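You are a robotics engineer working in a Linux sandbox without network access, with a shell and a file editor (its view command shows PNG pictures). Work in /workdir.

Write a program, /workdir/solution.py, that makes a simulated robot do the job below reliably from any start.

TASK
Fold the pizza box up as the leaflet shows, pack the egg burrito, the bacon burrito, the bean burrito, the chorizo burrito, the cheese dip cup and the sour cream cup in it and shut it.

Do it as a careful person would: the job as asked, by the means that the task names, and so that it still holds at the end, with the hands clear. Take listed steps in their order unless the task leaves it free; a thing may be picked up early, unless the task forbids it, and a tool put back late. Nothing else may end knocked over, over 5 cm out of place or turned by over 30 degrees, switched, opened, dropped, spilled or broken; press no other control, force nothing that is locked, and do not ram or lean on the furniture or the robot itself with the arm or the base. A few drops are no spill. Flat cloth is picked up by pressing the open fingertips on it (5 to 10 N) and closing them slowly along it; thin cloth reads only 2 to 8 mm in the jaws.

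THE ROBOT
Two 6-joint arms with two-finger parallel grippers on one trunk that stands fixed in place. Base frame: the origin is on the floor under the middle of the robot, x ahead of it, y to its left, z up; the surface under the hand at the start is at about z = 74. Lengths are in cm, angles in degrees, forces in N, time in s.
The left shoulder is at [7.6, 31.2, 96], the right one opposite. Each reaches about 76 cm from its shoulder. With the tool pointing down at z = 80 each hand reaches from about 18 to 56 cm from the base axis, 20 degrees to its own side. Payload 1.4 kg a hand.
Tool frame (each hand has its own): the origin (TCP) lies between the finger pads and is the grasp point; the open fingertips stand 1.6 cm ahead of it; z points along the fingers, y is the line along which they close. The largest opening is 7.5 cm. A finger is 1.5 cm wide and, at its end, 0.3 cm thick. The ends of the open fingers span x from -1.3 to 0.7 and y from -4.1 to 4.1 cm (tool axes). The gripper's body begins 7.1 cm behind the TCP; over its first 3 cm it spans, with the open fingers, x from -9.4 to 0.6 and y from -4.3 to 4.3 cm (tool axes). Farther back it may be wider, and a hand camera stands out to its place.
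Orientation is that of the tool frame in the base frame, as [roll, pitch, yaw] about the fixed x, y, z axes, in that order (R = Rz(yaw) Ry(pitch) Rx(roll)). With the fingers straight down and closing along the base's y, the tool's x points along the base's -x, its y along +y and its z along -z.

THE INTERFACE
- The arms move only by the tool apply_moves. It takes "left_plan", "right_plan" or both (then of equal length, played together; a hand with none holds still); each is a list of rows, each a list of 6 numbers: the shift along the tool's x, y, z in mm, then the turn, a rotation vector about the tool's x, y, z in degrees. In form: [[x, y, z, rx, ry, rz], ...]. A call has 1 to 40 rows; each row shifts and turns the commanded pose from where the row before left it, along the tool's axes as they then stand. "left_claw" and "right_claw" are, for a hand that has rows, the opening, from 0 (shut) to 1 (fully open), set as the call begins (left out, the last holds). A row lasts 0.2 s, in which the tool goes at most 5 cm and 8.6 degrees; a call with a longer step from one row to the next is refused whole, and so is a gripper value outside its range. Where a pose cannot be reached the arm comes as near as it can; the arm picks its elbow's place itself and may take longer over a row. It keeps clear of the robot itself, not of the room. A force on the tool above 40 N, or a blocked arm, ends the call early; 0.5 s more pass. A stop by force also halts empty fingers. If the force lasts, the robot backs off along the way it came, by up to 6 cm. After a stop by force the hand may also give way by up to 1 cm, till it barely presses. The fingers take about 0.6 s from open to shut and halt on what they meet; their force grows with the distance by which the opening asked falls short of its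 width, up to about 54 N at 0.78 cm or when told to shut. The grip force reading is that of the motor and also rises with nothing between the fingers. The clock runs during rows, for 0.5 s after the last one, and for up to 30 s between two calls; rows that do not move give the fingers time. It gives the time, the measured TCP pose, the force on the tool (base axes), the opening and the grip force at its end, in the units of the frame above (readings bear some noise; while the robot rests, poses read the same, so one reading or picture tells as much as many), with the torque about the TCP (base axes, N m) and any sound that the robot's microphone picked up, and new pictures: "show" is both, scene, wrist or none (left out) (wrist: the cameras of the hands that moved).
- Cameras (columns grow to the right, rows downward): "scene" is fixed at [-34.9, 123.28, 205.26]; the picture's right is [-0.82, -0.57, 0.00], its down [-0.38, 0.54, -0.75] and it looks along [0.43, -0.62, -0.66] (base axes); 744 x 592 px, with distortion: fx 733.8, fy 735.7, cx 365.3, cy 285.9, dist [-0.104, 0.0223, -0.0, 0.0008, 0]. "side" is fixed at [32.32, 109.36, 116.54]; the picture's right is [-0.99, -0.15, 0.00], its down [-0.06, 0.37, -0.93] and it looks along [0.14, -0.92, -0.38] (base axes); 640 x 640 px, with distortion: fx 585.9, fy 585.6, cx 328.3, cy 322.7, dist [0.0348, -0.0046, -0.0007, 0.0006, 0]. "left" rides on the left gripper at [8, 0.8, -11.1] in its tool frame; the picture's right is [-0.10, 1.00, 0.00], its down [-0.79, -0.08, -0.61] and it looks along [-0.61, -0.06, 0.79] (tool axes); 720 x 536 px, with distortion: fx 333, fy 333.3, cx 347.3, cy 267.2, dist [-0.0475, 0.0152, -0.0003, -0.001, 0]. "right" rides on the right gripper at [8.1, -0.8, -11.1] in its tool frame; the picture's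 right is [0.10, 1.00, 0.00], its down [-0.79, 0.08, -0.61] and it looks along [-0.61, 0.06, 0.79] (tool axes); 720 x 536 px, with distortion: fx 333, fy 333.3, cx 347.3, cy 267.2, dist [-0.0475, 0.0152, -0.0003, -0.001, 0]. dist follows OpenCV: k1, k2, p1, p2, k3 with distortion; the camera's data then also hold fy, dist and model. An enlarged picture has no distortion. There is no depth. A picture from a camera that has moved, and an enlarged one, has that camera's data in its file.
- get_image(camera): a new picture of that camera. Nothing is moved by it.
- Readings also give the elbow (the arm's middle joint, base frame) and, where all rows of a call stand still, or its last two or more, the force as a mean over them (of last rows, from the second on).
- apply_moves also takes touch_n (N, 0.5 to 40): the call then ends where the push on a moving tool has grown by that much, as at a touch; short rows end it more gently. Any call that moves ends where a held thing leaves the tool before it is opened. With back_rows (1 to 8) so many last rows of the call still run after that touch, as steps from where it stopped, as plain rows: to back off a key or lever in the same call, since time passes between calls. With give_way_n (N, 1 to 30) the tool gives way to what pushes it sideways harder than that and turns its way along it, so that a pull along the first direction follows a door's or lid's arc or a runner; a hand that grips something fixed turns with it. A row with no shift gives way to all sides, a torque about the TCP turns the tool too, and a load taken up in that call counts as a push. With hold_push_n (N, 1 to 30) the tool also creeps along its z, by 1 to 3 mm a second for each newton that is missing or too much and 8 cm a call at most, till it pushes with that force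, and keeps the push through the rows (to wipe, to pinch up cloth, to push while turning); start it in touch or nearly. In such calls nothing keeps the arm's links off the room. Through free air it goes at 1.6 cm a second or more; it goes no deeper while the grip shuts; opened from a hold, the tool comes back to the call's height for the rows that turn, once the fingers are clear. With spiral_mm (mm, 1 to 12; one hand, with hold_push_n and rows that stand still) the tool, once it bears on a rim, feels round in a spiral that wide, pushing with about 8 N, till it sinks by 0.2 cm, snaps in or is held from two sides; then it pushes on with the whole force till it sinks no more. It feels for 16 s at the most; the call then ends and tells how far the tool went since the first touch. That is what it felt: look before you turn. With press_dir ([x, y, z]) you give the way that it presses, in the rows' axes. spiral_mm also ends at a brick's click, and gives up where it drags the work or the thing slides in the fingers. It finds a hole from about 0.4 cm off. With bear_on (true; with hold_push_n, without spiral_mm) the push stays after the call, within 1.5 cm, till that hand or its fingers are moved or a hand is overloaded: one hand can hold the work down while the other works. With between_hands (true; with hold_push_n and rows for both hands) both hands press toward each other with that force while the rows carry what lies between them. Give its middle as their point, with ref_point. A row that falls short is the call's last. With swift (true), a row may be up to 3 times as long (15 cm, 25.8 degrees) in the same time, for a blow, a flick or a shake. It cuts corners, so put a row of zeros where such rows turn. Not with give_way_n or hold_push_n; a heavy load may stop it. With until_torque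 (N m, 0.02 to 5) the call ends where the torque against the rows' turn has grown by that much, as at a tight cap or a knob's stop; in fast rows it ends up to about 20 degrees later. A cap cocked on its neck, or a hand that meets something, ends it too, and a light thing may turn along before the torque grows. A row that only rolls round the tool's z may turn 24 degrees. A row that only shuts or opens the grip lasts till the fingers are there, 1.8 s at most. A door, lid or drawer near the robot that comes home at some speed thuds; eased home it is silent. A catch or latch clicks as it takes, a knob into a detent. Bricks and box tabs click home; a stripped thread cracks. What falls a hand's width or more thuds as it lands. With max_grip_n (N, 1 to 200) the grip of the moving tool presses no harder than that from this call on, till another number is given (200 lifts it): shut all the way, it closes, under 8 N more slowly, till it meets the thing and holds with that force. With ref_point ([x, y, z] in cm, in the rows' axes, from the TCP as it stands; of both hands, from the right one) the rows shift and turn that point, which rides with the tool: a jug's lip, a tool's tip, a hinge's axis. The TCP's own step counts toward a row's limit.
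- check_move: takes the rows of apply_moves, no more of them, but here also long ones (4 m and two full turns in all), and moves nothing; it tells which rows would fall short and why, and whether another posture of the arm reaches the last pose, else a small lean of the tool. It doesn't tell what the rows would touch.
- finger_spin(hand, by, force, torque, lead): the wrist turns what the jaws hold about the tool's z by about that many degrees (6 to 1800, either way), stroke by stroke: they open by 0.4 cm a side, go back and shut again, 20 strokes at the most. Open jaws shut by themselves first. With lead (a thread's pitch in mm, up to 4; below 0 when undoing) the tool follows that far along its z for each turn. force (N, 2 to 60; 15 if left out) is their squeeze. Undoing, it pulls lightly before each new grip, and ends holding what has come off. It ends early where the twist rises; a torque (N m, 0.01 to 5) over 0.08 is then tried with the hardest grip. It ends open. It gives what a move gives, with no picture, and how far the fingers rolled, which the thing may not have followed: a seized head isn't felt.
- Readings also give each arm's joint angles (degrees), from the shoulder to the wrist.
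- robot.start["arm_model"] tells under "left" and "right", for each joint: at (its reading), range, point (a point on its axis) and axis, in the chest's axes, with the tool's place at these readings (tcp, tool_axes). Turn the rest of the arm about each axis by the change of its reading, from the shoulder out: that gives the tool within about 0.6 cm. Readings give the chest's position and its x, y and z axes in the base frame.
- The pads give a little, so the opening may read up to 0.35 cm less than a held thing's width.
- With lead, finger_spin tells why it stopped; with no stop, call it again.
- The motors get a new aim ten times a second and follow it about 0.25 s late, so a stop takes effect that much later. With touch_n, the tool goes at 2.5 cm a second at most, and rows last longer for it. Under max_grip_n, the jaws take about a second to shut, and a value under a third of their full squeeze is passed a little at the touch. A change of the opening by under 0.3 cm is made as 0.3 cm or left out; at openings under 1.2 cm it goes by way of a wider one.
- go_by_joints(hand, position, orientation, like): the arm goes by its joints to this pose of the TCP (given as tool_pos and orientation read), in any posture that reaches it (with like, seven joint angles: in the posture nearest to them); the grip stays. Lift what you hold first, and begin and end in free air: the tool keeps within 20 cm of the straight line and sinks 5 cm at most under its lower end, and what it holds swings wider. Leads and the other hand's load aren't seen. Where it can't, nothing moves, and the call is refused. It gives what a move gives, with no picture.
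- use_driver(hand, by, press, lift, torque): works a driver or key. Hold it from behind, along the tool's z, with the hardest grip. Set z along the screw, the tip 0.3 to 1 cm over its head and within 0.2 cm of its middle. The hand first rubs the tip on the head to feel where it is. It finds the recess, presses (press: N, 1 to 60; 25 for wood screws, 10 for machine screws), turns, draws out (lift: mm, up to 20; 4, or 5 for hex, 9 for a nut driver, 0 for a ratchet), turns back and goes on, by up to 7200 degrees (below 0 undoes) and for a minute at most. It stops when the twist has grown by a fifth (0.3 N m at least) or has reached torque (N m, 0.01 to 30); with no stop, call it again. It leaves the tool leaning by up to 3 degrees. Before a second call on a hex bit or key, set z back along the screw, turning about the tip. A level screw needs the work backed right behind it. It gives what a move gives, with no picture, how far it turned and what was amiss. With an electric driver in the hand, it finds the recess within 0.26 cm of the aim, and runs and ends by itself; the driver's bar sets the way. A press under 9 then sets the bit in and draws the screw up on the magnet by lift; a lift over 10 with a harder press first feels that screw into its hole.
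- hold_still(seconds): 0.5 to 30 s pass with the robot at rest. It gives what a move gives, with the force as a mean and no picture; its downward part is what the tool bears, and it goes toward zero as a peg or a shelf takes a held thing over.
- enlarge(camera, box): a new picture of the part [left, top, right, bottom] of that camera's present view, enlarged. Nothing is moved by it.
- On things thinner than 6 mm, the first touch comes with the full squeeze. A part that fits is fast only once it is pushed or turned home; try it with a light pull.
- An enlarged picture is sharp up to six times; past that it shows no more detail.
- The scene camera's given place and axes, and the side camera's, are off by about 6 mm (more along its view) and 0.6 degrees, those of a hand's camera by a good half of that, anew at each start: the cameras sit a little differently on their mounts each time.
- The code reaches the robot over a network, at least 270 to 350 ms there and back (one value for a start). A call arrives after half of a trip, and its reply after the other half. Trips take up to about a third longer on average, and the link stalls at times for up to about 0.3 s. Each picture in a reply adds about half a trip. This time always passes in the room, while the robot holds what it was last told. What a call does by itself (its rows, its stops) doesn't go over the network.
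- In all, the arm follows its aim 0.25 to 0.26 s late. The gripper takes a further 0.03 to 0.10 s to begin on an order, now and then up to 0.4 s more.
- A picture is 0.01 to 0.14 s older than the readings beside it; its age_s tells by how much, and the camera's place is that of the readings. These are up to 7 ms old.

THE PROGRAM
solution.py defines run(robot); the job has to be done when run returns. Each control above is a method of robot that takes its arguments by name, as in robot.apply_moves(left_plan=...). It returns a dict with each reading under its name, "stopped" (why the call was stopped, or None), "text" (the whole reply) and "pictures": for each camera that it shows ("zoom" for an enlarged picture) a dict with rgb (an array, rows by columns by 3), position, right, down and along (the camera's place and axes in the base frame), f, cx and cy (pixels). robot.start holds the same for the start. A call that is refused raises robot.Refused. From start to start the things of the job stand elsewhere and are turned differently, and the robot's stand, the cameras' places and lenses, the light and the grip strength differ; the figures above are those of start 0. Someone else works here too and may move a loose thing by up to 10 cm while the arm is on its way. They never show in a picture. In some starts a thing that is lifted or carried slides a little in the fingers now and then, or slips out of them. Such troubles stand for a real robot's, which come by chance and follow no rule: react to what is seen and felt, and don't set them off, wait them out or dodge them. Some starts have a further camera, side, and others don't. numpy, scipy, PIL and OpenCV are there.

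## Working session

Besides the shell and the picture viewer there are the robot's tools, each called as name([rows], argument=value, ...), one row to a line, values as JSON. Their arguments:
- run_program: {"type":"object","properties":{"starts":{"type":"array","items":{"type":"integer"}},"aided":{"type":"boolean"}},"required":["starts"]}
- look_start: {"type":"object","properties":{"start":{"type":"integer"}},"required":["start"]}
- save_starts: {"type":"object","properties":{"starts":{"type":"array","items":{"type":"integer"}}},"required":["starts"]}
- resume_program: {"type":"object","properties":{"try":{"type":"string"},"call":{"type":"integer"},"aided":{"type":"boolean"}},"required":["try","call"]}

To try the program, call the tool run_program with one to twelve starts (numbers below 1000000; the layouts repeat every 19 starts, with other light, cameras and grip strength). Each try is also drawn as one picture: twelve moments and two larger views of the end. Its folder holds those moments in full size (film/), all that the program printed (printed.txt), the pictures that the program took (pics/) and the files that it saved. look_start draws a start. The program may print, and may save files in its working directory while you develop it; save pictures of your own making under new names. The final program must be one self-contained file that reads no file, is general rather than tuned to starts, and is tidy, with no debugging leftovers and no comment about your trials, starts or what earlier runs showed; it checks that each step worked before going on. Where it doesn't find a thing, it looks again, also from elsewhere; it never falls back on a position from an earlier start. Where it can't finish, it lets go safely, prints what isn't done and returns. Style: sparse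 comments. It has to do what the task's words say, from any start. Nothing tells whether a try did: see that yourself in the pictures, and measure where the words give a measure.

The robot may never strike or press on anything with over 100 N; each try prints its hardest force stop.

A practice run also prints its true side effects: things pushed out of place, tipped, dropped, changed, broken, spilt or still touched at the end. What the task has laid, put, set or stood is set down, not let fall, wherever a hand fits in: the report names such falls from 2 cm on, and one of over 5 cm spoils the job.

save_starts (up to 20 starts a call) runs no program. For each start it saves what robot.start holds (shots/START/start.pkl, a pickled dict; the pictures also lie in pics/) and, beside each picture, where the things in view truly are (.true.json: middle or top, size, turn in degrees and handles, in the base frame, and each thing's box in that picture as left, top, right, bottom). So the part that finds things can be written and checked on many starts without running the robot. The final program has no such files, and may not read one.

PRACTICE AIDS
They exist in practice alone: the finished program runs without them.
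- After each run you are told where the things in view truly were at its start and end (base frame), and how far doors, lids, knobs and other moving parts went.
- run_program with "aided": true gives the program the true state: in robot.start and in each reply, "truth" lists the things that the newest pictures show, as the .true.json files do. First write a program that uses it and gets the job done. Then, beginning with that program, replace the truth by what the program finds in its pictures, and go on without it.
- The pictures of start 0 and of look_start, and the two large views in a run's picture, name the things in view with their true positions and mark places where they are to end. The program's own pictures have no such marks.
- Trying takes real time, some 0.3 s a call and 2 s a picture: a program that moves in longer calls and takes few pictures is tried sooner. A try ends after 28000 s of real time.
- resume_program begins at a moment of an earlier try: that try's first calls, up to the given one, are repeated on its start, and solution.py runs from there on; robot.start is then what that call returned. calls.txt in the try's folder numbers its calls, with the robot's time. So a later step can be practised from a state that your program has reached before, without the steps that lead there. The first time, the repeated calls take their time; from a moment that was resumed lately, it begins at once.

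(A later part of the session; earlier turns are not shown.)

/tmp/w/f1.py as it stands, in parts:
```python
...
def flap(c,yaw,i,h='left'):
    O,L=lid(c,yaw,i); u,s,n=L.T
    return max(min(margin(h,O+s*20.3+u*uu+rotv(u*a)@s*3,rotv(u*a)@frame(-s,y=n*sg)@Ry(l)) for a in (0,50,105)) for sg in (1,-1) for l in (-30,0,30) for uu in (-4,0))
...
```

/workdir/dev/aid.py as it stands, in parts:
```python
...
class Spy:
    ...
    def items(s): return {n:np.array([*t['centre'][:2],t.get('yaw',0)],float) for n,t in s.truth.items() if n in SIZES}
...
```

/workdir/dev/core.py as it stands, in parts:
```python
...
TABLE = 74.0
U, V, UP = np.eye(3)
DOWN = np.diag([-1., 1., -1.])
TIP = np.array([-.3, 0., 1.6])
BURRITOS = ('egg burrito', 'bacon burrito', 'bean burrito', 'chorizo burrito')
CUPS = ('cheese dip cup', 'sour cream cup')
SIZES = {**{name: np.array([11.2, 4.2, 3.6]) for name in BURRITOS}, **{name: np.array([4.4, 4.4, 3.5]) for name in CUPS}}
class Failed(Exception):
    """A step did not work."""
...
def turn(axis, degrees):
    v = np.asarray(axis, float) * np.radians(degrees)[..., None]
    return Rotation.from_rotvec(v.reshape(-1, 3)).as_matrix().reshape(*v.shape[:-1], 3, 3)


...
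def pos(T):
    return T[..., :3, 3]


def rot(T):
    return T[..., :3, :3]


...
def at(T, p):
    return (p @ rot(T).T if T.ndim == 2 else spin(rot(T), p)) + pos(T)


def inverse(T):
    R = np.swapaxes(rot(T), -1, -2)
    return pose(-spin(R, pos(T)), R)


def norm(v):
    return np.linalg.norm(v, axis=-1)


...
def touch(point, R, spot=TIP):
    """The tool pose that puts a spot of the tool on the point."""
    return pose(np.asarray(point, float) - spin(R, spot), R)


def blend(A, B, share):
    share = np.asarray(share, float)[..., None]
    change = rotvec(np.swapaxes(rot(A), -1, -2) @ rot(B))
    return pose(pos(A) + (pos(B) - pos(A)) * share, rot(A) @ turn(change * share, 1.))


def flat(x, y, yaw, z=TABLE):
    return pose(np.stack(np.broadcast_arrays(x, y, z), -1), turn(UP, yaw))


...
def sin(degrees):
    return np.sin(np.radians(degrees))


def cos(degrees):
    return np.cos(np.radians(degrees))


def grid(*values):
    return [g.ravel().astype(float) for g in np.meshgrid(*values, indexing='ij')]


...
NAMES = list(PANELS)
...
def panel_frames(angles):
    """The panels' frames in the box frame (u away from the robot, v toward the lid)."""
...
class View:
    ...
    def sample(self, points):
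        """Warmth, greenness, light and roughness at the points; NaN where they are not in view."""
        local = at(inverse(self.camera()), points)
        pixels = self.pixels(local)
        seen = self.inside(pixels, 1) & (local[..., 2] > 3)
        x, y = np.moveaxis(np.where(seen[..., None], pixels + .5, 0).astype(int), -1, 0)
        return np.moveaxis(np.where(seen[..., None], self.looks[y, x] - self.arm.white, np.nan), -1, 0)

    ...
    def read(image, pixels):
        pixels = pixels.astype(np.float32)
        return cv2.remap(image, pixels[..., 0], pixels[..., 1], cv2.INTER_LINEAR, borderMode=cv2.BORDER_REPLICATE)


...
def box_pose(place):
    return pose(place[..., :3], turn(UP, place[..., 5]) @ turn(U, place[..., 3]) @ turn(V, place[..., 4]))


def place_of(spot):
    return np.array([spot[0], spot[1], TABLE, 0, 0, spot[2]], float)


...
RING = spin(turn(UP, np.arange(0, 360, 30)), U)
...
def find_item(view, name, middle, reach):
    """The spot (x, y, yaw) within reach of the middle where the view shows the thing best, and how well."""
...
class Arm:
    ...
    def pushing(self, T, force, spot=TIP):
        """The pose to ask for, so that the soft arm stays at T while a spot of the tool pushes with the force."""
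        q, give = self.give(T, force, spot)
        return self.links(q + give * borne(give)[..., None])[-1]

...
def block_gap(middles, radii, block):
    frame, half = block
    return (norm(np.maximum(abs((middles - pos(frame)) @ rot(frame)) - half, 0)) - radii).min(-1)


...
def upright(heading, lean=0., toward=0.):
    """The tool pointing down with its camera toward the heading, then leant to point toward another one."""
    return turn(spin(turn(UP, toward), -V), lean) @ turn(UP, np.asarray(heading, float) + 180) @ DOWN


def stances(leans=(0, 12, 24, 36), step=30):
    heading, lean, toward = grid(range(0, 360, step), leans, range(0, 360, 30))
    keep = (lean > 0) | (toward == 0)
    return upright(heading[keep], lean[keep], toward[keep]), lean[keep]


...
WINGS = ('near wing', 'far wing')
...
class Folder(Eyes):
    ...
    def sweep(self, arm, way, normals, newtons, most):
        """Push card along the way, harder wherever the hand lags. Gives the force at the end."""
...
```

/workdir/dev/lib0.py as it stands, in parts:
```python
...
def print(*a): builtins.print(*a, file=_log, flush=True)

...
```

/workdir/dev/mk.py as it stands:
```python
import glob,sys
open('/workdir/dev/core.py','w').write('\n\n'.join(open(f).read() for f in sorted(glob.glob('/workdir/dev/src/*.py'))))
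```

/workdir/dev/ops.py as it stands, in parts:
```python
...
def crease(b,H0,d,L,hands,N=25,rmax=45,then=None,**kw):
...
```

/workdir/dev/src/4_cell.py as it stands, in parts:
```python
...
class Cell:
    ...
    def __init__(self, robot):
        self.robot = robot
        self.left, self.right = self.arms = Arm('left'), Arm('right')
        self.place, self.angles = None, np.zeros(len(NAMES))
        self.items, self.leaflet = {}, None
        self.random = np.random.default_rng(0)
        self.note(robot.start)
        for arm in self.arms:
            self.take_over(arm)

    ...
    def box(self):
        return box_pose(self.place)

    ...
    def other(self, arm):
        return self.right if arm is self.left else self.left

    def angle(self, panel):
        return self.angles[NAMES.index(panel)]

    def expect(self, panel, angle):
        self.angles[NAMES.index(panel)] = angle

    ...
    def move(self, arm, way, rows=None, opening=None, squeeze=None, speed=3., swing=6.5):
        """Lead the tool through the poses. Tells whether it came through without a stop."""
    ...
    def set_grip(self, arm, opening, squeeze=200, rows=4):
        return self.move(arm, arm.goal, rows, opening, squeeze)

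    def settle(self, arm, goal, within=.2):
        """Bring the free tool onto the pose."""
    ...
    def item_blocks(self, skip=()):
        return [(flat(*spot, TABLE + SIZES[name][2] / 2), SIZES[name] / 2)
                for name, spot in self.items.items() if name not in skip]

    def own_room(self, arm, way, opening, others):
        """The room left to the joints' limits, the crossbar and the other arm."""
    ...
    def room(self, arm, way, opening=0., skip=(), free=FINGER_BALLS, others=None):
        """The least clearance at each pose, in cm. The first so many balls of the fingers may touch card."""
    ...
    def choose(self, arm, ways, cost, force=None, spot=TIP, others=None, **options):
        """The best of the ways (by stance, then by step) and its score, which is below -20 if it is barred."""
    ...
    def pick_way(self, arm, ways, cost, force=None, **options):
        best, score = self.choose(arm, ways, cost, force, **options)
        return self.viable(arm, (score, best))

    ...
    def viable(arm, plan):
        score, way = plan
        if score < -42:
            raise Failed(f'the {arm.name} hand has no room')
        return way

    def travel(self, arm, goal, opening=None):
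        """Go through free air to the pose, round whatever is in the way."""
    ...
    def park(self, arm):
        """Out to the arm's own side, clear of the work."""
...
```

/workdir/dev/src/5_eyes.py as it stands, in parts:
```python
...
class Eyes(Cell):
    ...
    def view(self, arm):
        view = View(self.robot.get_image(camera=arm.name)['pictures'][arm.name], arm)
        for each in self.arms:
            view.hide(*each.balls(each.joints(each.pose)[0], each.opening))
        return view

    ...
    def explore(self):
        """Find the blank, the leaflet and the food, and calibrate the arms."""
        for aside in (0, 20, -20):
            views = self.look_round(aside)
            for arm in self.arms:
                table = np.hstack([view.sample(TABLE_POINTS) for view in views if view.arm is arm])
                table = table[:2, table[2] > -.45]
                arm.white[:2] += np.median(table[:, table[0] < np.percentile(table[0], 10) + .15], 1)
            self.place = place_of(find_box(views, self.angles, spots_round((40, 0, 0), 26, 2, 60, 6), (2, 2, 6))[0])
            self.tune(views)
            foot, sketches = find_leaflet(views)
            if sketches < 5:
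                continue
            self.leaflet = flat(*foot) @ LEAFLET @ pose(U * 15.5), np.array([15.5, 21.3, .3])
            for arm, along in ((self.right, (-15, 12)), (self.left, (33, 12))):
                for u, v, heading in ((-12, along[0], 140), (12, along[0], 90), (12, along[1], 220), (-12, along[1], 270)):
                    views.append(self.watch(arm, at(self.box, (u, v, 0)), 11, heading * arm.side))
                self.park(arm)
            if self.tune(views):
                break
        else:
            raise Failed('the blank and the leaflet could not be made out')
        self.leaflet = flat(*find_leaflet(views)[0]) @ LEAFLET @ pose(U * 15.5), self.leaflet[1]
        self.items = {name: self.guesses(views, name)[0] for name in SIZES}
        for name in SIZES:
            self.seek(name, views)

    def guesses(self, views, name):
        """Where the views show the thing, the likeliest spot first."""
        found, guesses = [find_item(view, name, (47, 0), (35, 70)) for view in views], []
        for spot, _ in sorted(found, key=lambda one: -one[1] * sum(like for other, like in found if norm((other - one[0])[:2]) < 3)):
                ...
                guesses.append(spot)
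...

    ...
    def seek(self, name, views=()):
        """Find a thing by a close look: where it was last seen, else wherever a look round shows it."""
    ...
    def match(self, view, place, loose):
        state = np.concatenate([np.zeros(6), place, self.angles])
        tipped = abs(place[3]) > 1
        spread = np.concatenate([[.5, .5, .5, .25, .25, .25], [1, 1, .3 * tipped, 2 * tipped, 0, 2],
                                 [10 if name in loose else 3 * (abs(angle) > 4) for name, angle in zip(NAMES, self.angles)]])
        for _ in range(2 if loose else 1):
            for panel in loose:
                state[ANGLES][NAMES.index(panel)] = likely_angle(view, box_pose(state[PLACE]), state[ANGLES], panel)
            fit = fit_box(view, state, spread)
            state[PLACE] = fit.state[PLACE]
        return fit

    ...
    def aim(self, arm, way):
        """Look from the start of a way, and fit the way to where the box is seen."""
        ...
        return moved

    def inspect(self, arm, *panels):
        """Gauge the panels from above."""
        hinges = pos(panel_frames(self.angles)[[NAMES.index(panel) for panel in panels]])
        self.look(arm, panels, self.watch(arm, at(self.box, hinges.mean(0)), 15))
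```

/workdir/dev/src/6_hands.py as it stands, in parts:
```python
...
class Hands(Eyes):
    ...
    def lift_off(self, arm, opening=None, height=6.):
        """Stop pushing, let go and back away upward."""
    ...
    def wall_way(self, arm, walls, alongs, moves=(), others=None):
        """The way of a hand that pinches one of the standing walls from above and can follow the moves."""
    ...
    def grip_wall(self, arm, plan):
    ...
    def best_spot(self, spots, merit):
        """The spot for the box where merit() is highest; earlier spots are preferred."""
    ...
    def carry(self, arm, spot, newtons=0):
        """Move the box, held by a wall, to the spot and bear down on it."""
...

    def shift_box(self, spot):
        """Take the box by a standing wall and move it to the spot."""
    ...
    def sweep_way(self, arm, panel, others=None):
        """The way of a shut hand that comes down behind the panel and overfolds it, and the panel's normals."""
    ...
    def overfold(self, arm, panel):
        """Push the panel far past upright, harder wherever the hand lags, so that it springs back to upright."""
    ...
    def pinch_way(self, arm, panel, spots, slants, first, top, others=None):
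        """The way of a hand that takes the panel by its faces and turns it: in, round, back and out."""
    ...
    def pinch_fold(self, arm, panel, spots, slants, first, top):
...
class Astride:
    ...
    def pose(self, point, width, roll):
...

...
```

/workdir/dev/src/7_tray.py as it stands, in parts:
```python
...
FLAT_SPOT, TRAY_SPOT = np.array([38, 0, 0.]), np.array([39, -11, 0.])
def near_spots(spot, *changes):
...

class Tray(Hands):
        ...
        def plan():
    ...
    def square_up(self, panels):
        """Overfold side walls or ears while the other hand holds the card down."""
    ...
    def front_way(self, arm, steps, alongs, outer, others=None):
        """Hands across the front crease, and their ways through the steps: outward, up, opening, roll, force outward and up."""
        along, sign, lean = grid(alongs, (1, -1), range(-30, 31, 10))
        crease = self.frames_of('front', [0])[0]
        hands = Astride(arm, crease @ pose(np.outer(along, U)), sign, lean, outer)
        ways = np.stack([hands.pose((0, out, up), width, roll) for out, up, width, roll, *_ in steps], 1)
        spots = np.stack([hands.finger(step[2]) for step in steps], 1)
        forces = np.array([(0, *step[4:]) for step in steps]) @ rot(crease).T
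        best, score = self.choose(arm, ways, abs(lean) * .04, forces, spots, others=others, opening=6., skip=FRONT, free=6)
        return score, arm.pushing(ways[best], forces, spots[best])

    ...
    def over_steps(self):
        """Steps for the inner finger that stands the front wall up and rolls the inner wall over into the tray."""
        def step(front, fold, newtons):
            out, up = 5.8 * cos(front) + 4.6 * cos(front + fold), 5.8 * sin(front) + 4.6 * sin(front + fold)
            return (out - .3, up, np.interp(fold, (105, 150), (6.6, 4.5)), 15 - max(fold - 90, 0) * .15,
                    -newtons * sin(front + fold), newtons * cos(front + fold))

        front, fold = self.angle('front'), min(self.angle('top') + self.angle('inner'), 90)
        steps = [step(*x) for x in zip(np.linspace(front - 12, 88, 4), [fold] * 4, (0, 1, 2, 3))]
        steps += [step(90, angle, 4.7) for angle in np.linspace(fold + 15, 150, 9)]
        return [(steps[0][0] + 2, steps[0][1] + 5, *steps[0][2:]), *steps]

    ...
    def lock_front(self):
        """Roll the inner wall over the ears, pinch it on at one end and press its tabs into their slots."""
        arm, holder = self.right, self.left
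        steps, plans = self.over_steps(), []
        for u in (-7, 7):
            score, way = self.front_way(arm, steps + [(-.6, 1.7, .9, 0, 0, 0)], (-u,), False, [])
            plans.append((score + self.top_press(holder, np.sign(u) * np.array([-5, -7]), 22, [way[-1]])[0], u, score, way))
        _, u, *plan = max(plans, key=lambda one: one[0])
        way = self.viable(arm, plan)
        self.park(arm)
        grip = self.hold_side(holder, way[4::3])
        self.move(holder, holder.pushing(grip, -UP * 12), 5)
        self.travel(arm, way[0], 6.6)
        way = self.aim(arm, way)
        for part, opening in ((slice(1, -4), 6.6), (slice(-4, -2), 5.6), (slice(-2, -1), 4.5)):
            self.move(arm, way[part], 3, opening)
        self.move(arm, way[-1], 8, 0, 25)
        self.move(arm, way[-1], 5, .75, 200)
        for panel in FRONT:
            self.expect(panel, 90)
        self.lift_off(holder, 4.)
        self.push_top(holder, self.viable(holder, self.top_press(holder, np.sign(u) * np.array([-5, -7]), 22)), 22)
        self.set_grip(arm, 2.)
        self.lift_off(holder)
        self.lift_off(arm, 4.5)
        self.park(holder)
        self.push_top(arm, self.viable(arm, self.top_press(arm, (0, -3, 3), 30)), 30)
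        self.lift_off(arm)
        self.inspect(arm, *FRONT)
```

```bash
cd /workdir; python3 - <<'E'
p='/workdir/dev/src/7_tray.py'; s=open(p).read()
s=s.replace("hands.pose((0, out, up), width, roll) for out, up, width, roll, *_ in steps","hands.pose((0, out, up), width, -lean_in) for out, up, width, lean_in, *_ in steps")
s=s.replace("outward, up, opening, roll, force outward and up","outward, up, opening, lean, force outward and up")
s=s.replace("front - 12, 88","front - 16, 88").replace("(-.6, 1.7, .9, 0, 0, 0)","(-.8, 1.7, .9, 0, 0, 0)")
open(p,'w').write(s)
p='/workdir/dev/src/5_eyes.py'; s=open(p).read()
s=s.replace('''        self.items = {name: self.guesses(views, name)[0] for name in SIZES}
''','''        self.items = {name: self.guesses(views, name)[0] for name in SIZES}
        self.first_views = views
''')
s=s.replace("3 * (abs(angle) > 4) for name, angle","3 * (angle > 4 and name not in self.firm) for name, angle")
open(p,'w').write(s)
p='/workdir/dev/src/4_cell.py'; s=open(p).read()
s=s.replace("self.items, self.leaflet = {}, None","self.items, self.leaflet, self.firm, self.packed = {}, None, (), []")
open(p,'w').write(s)
E
cat > dev/src/8_lid.py <<'E'
# ---------------------------------------------------------------- folding the lid

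LID = ('back', 'lid', 'flap', *WINGS)
# How each edge of the lid is pinched: where, from which slants, and the angles between which it is turned.
PINCHES = {'near wing': ([(17.2, 2.7)], (-90, -75, -60, -45, -30), 45, 105),
           'far wing': ([(-17.2, 2.7)], (90, 75, 60, 45, 30), 45, 105),
           'flap': ([(0, 2.5), (-4, 2.5), (4, 2.5)], (0, -20, 20, -40, 40), 0, 105)}


class Lid(Tray):
    """The leaflet's steps for the back wall, the lid, its wings and its flap."""

    @property
    def slope(self):
        return self.angle('back') + self.angle('lid')

    def hold_front(self, holder, avoid, moves=()):
        return self.grip_wall(holder, self.wall_way(holder, ['front'], (0, -4, 4), moves, list(avoid)))

    def lid_way(self, slopes, radius):
        """Ways of a shut hand that pushes the lid from behind, while the lid stands at these slopes."""
        slopes = np.array(slopes, float)
        angles = np.tile(self.angles, (len(slopes), 1))
        angles[:, NAMES.index('back')] = np.minimum(slopes * .85, 90)
        angles[:, NAMES.index('lid')] = slopes - angles[:, NAMES.index('back')]
        frames = self.box @ panel_frames(angles)[:, NAMES.index('lid')]
        u, swing, roll, least = grid((0, -4, 4), range(-45, 46, 15), range(0, 360, 15), (25, 35, 45))
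        drop = np.clip(slopes - 90, least[:, None], 55)
        R = rot(self.box) @ turn(UP, swing[:, None]) @ turn(U, drop - 90) @ turn(UP, roll[:, None]) @ DOWN
        ways = touch(at(frames, u[:, None, None] * U + np.multiply.outer(radius, V) - UP * .5), R)
        return ways, abs(swing) * .015 + abs(u) * .1 + least * .02 + 2 * abs(R[:, 0, 2, 0]), frames[:, :3, 2]

    def raise_lid(self):
        """Tip the box to get a finger under the lid, and stand the back wall up with it."""
        arm, holder = self.left, self.right
        ways, cost, normals = self.lid_way(np.linspace(12, 95, 7), 22.5)
        ways = np.concatenate([pose(self.box[:3, 1] * 7 + UP) @ ways[:, :1], ways], 1)
        way = ways[self.pick_way(arm, ways, cost, others=[], skip=LID)]
        tilt = self.box @ pose(V * -10.8, turn(U, 15)) @ pose(V * 10.8) @ inverse(self.box)
        self.park(arm)
        grip = self.hold_front(holder, way[::2], [tilt])
        self.travel(arm, way[0], 0)
        self.move(holder, [blend(grip, tilt @ grip, .5), tilt @ grip], 4)
        self.move(arm, way[1], 6)
        self.move(holder, [blend(grip, tilt @ grip, .5), grip, holder.pushing(grip, -UP * 8)], 4)
        self.move(arm, arm.pushing(way[2:], normals[1:]), 3)
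        self.move(arm, way[-2::-1], 2)
        self.expect('back', 18)
        self.expect('lid', 2)
        self.inspect(arm, 'back')

    def lid_edge(self, panel):
        """Crease a wing or the flap while the other hand holds the front wall."""
        arm, holder = self.left, self.right
        if holder.opening > 2 or holder.opening < .3:
            self.hold_front(holder, [])
        spots = near_spots(self.spot, (0, -3, 3), (0, -4), (0, -4, 4, -8, 8, -12, 12))
        spot = self.best_spot(spots, lambda: self.pinch_way(arm, panel, *PINCHES[panel], [])[0])
        self.carry(holder, spot, 8)
        self.inspect(arm, 'back')
        self.pinch_fold(arm, panel, *PINCHES[panel])
        self.inspect(arm, panel)

    def rocked(self, degrees):
        """The box's place once the tray has tipped back about its rear crease."""
        tipped = self.box @ pose(V * 10.66, turn(U, -degrees)) @ pose(V * -10.66)
        return np.array([*pos(tipped), self.place[3] - degrees, *self.place[4:]])

    def lid_press_way(self, holder, wings):
        """The way of a shut hand that presses the lid flat on the table, clear of the hand at the wings."""
        place = self.place
        frames = np.array([box_pose(self.rocked(self.slope * share)) for share in np.linspace(0, 1, 5)])
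        frames = frames @ panel_frames(self.angles)[NAMES.index('lid')]
        self.place = self.rocked(self.slope)
        sweeps = [self.sweep_way(self.other(holder), wing, []) for wing in wings]
        R, lean = stances((0, 12, 24, 36, 45))
        u, s = grid((0, -2, 2), (9, 6, 3))
        spots = at(frames, np.column_stack([u, s, u * 0 + .2])[:, None])
        spots = np.concatenate([spots[:, :1] + UP * 4, spots], 1)
        ways = touch(spots[:, None], R[:, None]).reshape(-1, 6, 4, 4)
        best, score = self.choose(holder, ways[:, [0, -1]], (lean * .02 + (9 - s[:, None]) * .2).ravel(), np.outer([0, -22], UP),
                                  others=[T for sweep in sweeps for T in sweep[1][1::3]], skip=['lid'])
        self.place = place
        return min(score, *(sweep[0] for sweep in sweeps)), ways[best]

    def square_wings(self, wings):
        arm, holder = self.left, self.right
        way = self.viable(holder, self.lid_press_way(holder, wings))
        self.park(arm)
        self.travel(holder, way[0], 0)
        self.move(holder, [*way[1:], holder.pushing(way[-1], -UP * 22)], 3)
        self.place = self.rocked(self.slope)
        for wing in wings:
            self.overfold(arm, wing)
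        self.park(arm)
        self.move(holder, way[::-1], 2)
        self.place = place_of(self.rocked(self.place[3])[[0, 1, 5]])
        self.park(holder)
        self.inspect(arm, 'back', *WINGS)

    def tuck_way(self):
        """Ways of a shut hand whose flat side pushes the flap's edge in behind the front wall."""
        u, swing, lean = grid((0, 3, -3, 5, -5), (0, -12, 12), range(-30, 31, 10))
        R = rot(self.box) @ turn(V, lean) @ upright(90 + swing)
        points = u[:, None, None] * U + [(0, -17, 12), (0, -14, 7.8), (0, -12.3, 7.6), (0, -11.2, 7.), (0, -10.1, 6.6), (0, -9., 6.5)]
        return touch(at(self.box, points), R[:, None], (.55, 0, 1.6)), abs(u) * .1 + abs(swing) * .05 + abs(lean) * .03

    def shut(self):
        """Swing the lid over with one hand, tuck the flap in with the other, and press the lid home."""
        arm, tucker = self.left, self.right
        slopes = np.array([self.slope - 7, 22, 35, 50, 70, 90, 110, 130, 150, 160, 170, 180])
        radii = np.array([18.3, 18.3, 18, 17.5, 16.5, 15, 13, 11, 10, 10, 10, 10])
        tucks, cost = self.tuck_way()
        tuck = tucks[self.pick_way(tucker, tucks, cost, skip=NAMES, others=[])]
        ways, cost, normals = self.lid_way(slopes, radii)
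        ways = np.concatenate([pose(self.box[:3, 1] * 6 + UP * 2) @ ways[:, :1], ways], 1)
        apart = self.own_room(arm, ways[:, -3:], 0, [tuck[-1]])[0].min(1)
        way = ways[self.pick_way(arm, ways, cost - np.minimum(apart, 1) * 3, others=[], skip=LID)]
        loaded = arm.pushing(way[1:], normals * (22 / radii)[:, None])
        self.park(tucker)
        self.travel(arm, way[0], 0)
        self.move(arm, way[1], 6)
        self.move(arm, loaded[1:9], 3)
        self.expect('back', 90)
        self.expect('lid', 60)
        self.travel(tucker, tuck[0], 0)
        self.move(arm, loaded[9], 3)
        self.settle(tucker, tuck[1])
        self.move(tucker, tucker.pushing(tuck[2:], np.outer((.5, 2, 3.5, 5), self.box[:3, 1])), 5)
        self.move(arm, arm.pushing(way[[11, 11, 12]], normals[[10, 10, 11]] * np.array([[6], [9], [9]])), 6)
        self.move(tucker, [tuck[2], tuck[0]], 3)
        self.move(arm, arm.pushing(way[-1], normals[-1] * 15), 4)
        self.lift_off(arm)
        self.expect('lid', 90)
        self.expect('flap', 90)
        self.park(arm)
        self.inspect(tucker, 'lid', 'flap')
E
cat > dev/src/9_pack.py <<'E'
# ---------------------------------------------------------------- the food

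# Where each thing goes in the box frame.
BERTHS = dict(zip(BURRITOS + CUPS, [(-2.9, 7.7), (-2.9, 3.), (-2.9, -1.7), (-2.9, -6.3), (6., 4.2), (6., -3.6)]))


def grasps(name):
    """Tool poses for taking and for setting down a thing that stands at the origin, and what speaks against each."""
    if name in BURRITOS:
        heading, pitch, roll = grid((0, 180), range(-54, 55, 6), range(-48, 49, 6))
    else:
        heading, pitch, roll = grid(range(0, 360, 10), range(-55, 56, 5), (0, -10, 10))
    R = turn(UP, heading) @ turn(U, roll) @ turn(V, pitch) @ DOWN
    middle = UP * (1.8 if name in BURRITOS else 2.4)
    depth = np.minimum(.8, (middle[2] - .4 - 2 * sin(abs(roll))) / cos(roll))
    spot = TIP - np.outer(np.maximum(depth, .2), UP)
    level = turn(UP, heading) @ turn(V, pitch) @ DOWN
    return touch(middle, R, spot), touch(middle, level, spot), (pitch / 30) ** 2 + (roll / (20 if name in BURRITOS else 8)) ** 2


def core_of(name):
    """The middles of balls that fill the thing."""
    return np.outer((-3.5, 0, 3.5) if name in BURRITOS else (0,), U) + UP * 1.9


def graded(room, cost):
    return np.minimum(room, 1.5) - cost + np.where(room < 0, room * 10 - 30, 0)


class Packer(Lid):
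    """Moving the food."""

    def taking(self, arm, name, spot):
        """The score of each grasp for taking the thing up at the spot."""
        holds, _, cost = grasps(name)
        grips = flat(*spot) @ holds
        ways = np.stack([grips @ pose(UP * -7), grips, pose(UP * 3) @ grips], 1)
        return graded(self.room(arm, ways, 6., skip=[name], free=0, others=[]).min(1), cost)

    def setting(self, arm, name, spot, berth):
        """The score of each grasp for setting the thing down at the spot."""
        ways = pose(np.outer([8, .9] if berth else [4, 0], UP)) @ flat(*spot) @ grasps(name)[1][:, None]
        skip = [name, *(self.packed if berth else ())]
        return graded(self.room(arm, ways, 4.7 if berth else 6., skip=skip, free=6 * berth, others=[]).min(1), 0)

    def transfer_plan(self, name, spots, berth):
        """The best hand, grasp and spot for moving the thing; earlier spots are preferred."""
        plans = []
        for arm in self.arms:
            taking = self.taking(arm, name, self.items[name])
            for i, spot in enumerate(spots if taking.max() > -60 else ()):
                for extra in (0, 180) if name in BURRITOS else range(0, 360, 45):
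                    scores = taking + self.setting(arm, name, spot + UP * extra, berth) - i * .1
                    plans.append((scores.max(), arm, scores.argmax(), spot + UP * extra * (name in BURRITOS), flat(*spot + UP * extra)))
        if not plans:
            raise Failed(f'the {name} is out of reach')
        return max(plans, key=lambda plan: plan[0])

    def take(self, arm, name, hold):
        known = self.items[name]
        self.travel(arm, flat(*known) @ hold @ pose(UP * -7), 7.)
        arm.bias = np.zeros(3)
        spot, like = find_item(self.view(arm), name, known, 12)
        spot[2] = known[2] + (spot[2] - known[2] + 90) % 180 - 90
        if like < .25 or norm((spot - known) / [1, 1, 8]) > 3:
            self.seek(name)
            raise Failed(f'the {name} has moved')
        self.items[name] = spot
        grip = flat(*spot) @ hold
        self.move(arm, grip @ pose(UP * -4), opening=6.2)
        self.settle(arm, grip @ pose(UP * -3.5))
        self.move(arm, arm.goal @ pose(UP * 3.5), 6)
        self.move(arm, arm.goal, 9, 0, 5.5)
        arm.load = np.column_stack([at(inverse(hold), core_of(name)), np.full(len(core_of(name)), 2.2)])
        del self.items[name]
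        self.move(arm, pose(UP * 3) @ grip, 5)

    def transfer(self, name, spots, berth=False):
        score, arm, grasp, spot, frame = self.transfer_plan(name, spots, berth)
        hold, rest = (poses[self.viable(arm, (score, grasp))] for poses in grasps(name)[:2])
        end, source = pose(UP * (.9 if berth else .1)) @ frame @ rest, self.items[name]
        self.park(self.other(arm))
        try:
            self.take(arm, name, hold)
            if arm.opening > 3:
                self.travel(arm, pose(UP * (7 if berth else 3)) @ end)
            if arm.opening > 3:
                end = self.aim(arm, end) if berth else end
                self.settle(arm, pose(UP * 3) @ end)
                self.move(arm, pose(UP * -3) @ arm.goal, 5)
        except Failed:
            if arm.load is None or arm.opening > 3:
                self.items.setdefault(name, source)
                raise
        held, arm.load = arm.opening > 3, None
        self.items[name] = spot if held else np.array([*pos(arm.pose)[:2], source[2]])
        self.set_grip(arm, arm.opening + (.7 if berth else 2) if held else 5.)
        self.move(arm, pose(UP * 7) @ arm.goal, 4)
        if not held:
            self.seek(name)
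            raise Failed(f'the {name} slipped')
        return arm

    def work_blocks(self):
        """Where the card and the hands go while the box is folded."""
        blocks = [(flat(*spot) @ pose(V * 9.5), np.array([18, 33.5, 9])) for spot in np.linspace(self.spot, FLAT_SPOT, 4)]
        return blocks + [(flat(38, 9, 0), np.array([22, 39, 9]))]

    def in_the_way(self):
        return [name for name, spot in self.items.items()
                if min(block_gap(at(flat(*spot), core_of(name)), 2.2, block) for block in self.work_blocks()) < 0]

    def set_aside(self):
        """Move one of the things that are in the way to a free part of the table."""
        name = max(self.in_the_way(), key=lambda one: max(self.taking(arm, one, self.items[one]).max() for arm in self.arms))
        side = 1 if self.items[name][1] > 8 else -1
        spots = np.column_stack(grid(range(24, 60, 2), np.arange(34, 68, 2) * side, range(0, 180, 30 if name in BURRITOS else 180)))
        cores = at(flat(*spots.T)[:, None], core_of(name))
        gap = np.min([block_gap(cores, 2.2, block) for block in [self.leaflet, *self.item_blocks([name])]], 0)
        outside = np.min([block_gap(cores, 2.2, block) for block in self.work_blocks()], 0)
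        warmth, _, light, _ = np.stack([view.sample(at(flat(*spots.T)[:, None], RING * 7.5)) for view in self.first_views], 1)
        bare = np.where(np.isfinite(light), np.where((light > -.55) & (warmth > -.09), 1, -1), 0).sum(0) > 0
        cost = (abs(norm(spots[:, :2] - (6, 30 * side)) - 38) * .1 + np.maximum(4.5 - gap, 0) * 3 + np.maximum(1.5 - outside, 0) * 4
                + np.maximum(12 - bare.sum(1), 0) ** 2 * .5 + abs(spots[:, 1]) * .02 + 100 * (gap < 1))
        self.transfer(name, spots[np.argsort(cost)[:12:2]])

    def berth(self, name):
        return np.array([*at(self.box, np.array([*BERTHS[name], 0]))[:2], self.place[5]])

    def pack(self, name):
        self.transfer(name, [self.berth(name)], True)
        self.packed.append(name)
E
cat > dev/src/z_job.py <<'E'
# ---------------------------------------------------------------- the job

class Job(Packer):
    """The steps in their order, each tried again until it is seen to have worked."""

    def below(self, panels, angle):
        return [panel for panel in panels if self.angle(panel) < angle]

    def let_go(self):
        for arm in sorted(self.arms, key=lambda one: -pos(one.pose)[2]):
            if pos(arm.pose)[2] < TABLE + 14:
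                self.lift_off(arm, 4.5 if .08 < arm.opening < 4.5 else None)
        self.place = place_of(self.spot)
        for arm in self.arms:
            self.park(arm)

    def achieve(self, what, missing, step, panels=(), tries=4, needed=True):
        for _ in range(tries):
            if not missing():
                return
            try:
                step()
            except Failed as trouble:
                print(f'{what}: {trouble}')
                self.let_go()
                self.inspect(self.right, *panels)
        if needed and missing():
            raise Failed(what)

    def go_to(self, spot):
        def best():
            return self.best_spot(near_spots(spot, (0, -2, 2, -4), (0, -3, 3), (0, 6, -6, 12)), lambda: 0)

        self.achieve('moving the box', lambda: norm((best() - self.spot) / [1, 1, 2]) > 2.5, lambda: self.shift_box(best()), needed=False)

    def square(self, what, panels, least, needed=True):
        self.achieve(what, lambda: self.below(panels, least), lambda: self.square_up(self.below(panels, least)), panels, 2 + 2 * needed, needed)

    def fold_tray(self):
        self.achieve('clearing the table', self.in_the_way, self.set_aside, tries=12, needed=False)
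        self.achieve('raising the side walls', lambda: self.below(SIDES, 50), self.side_wall, SIDES, 12)
        self.go_to(FLAT_SPOT)
        self.square('squaring the side walls', SIDES, 84, False)
        self.square('folding the front ears', FRONT_EARS, 72)
        self.achieve('raising the front wall', lambda: self.below(['front'], 28), self.front_wall, FRONT)
        self.achieve('locking the front wall', lambda: self.below(FRONT, 76), self.lock_front, FRONT)
        self.firm = SIDES + FRONT_EARS + FRONT
        for panel in self.firm:
            self.expect(panel, 90)
E
sed -i 's/hinges = pos(panel_frames(self.angles)\[\[NAMES.index(panel) for panel in panels\]\])/hinges = pos(panel_frames(self.angles)[[NAMES.index(panel) for panel in panels or ["base"]]])/; s/\["base"\]/['"'base'"']/' dev/src/5_eyes.py
python3 dev/mk.py; python3 -c "
import sys; sys.path.insert(0,'dev'); import core"
```

```text
(no output)
```

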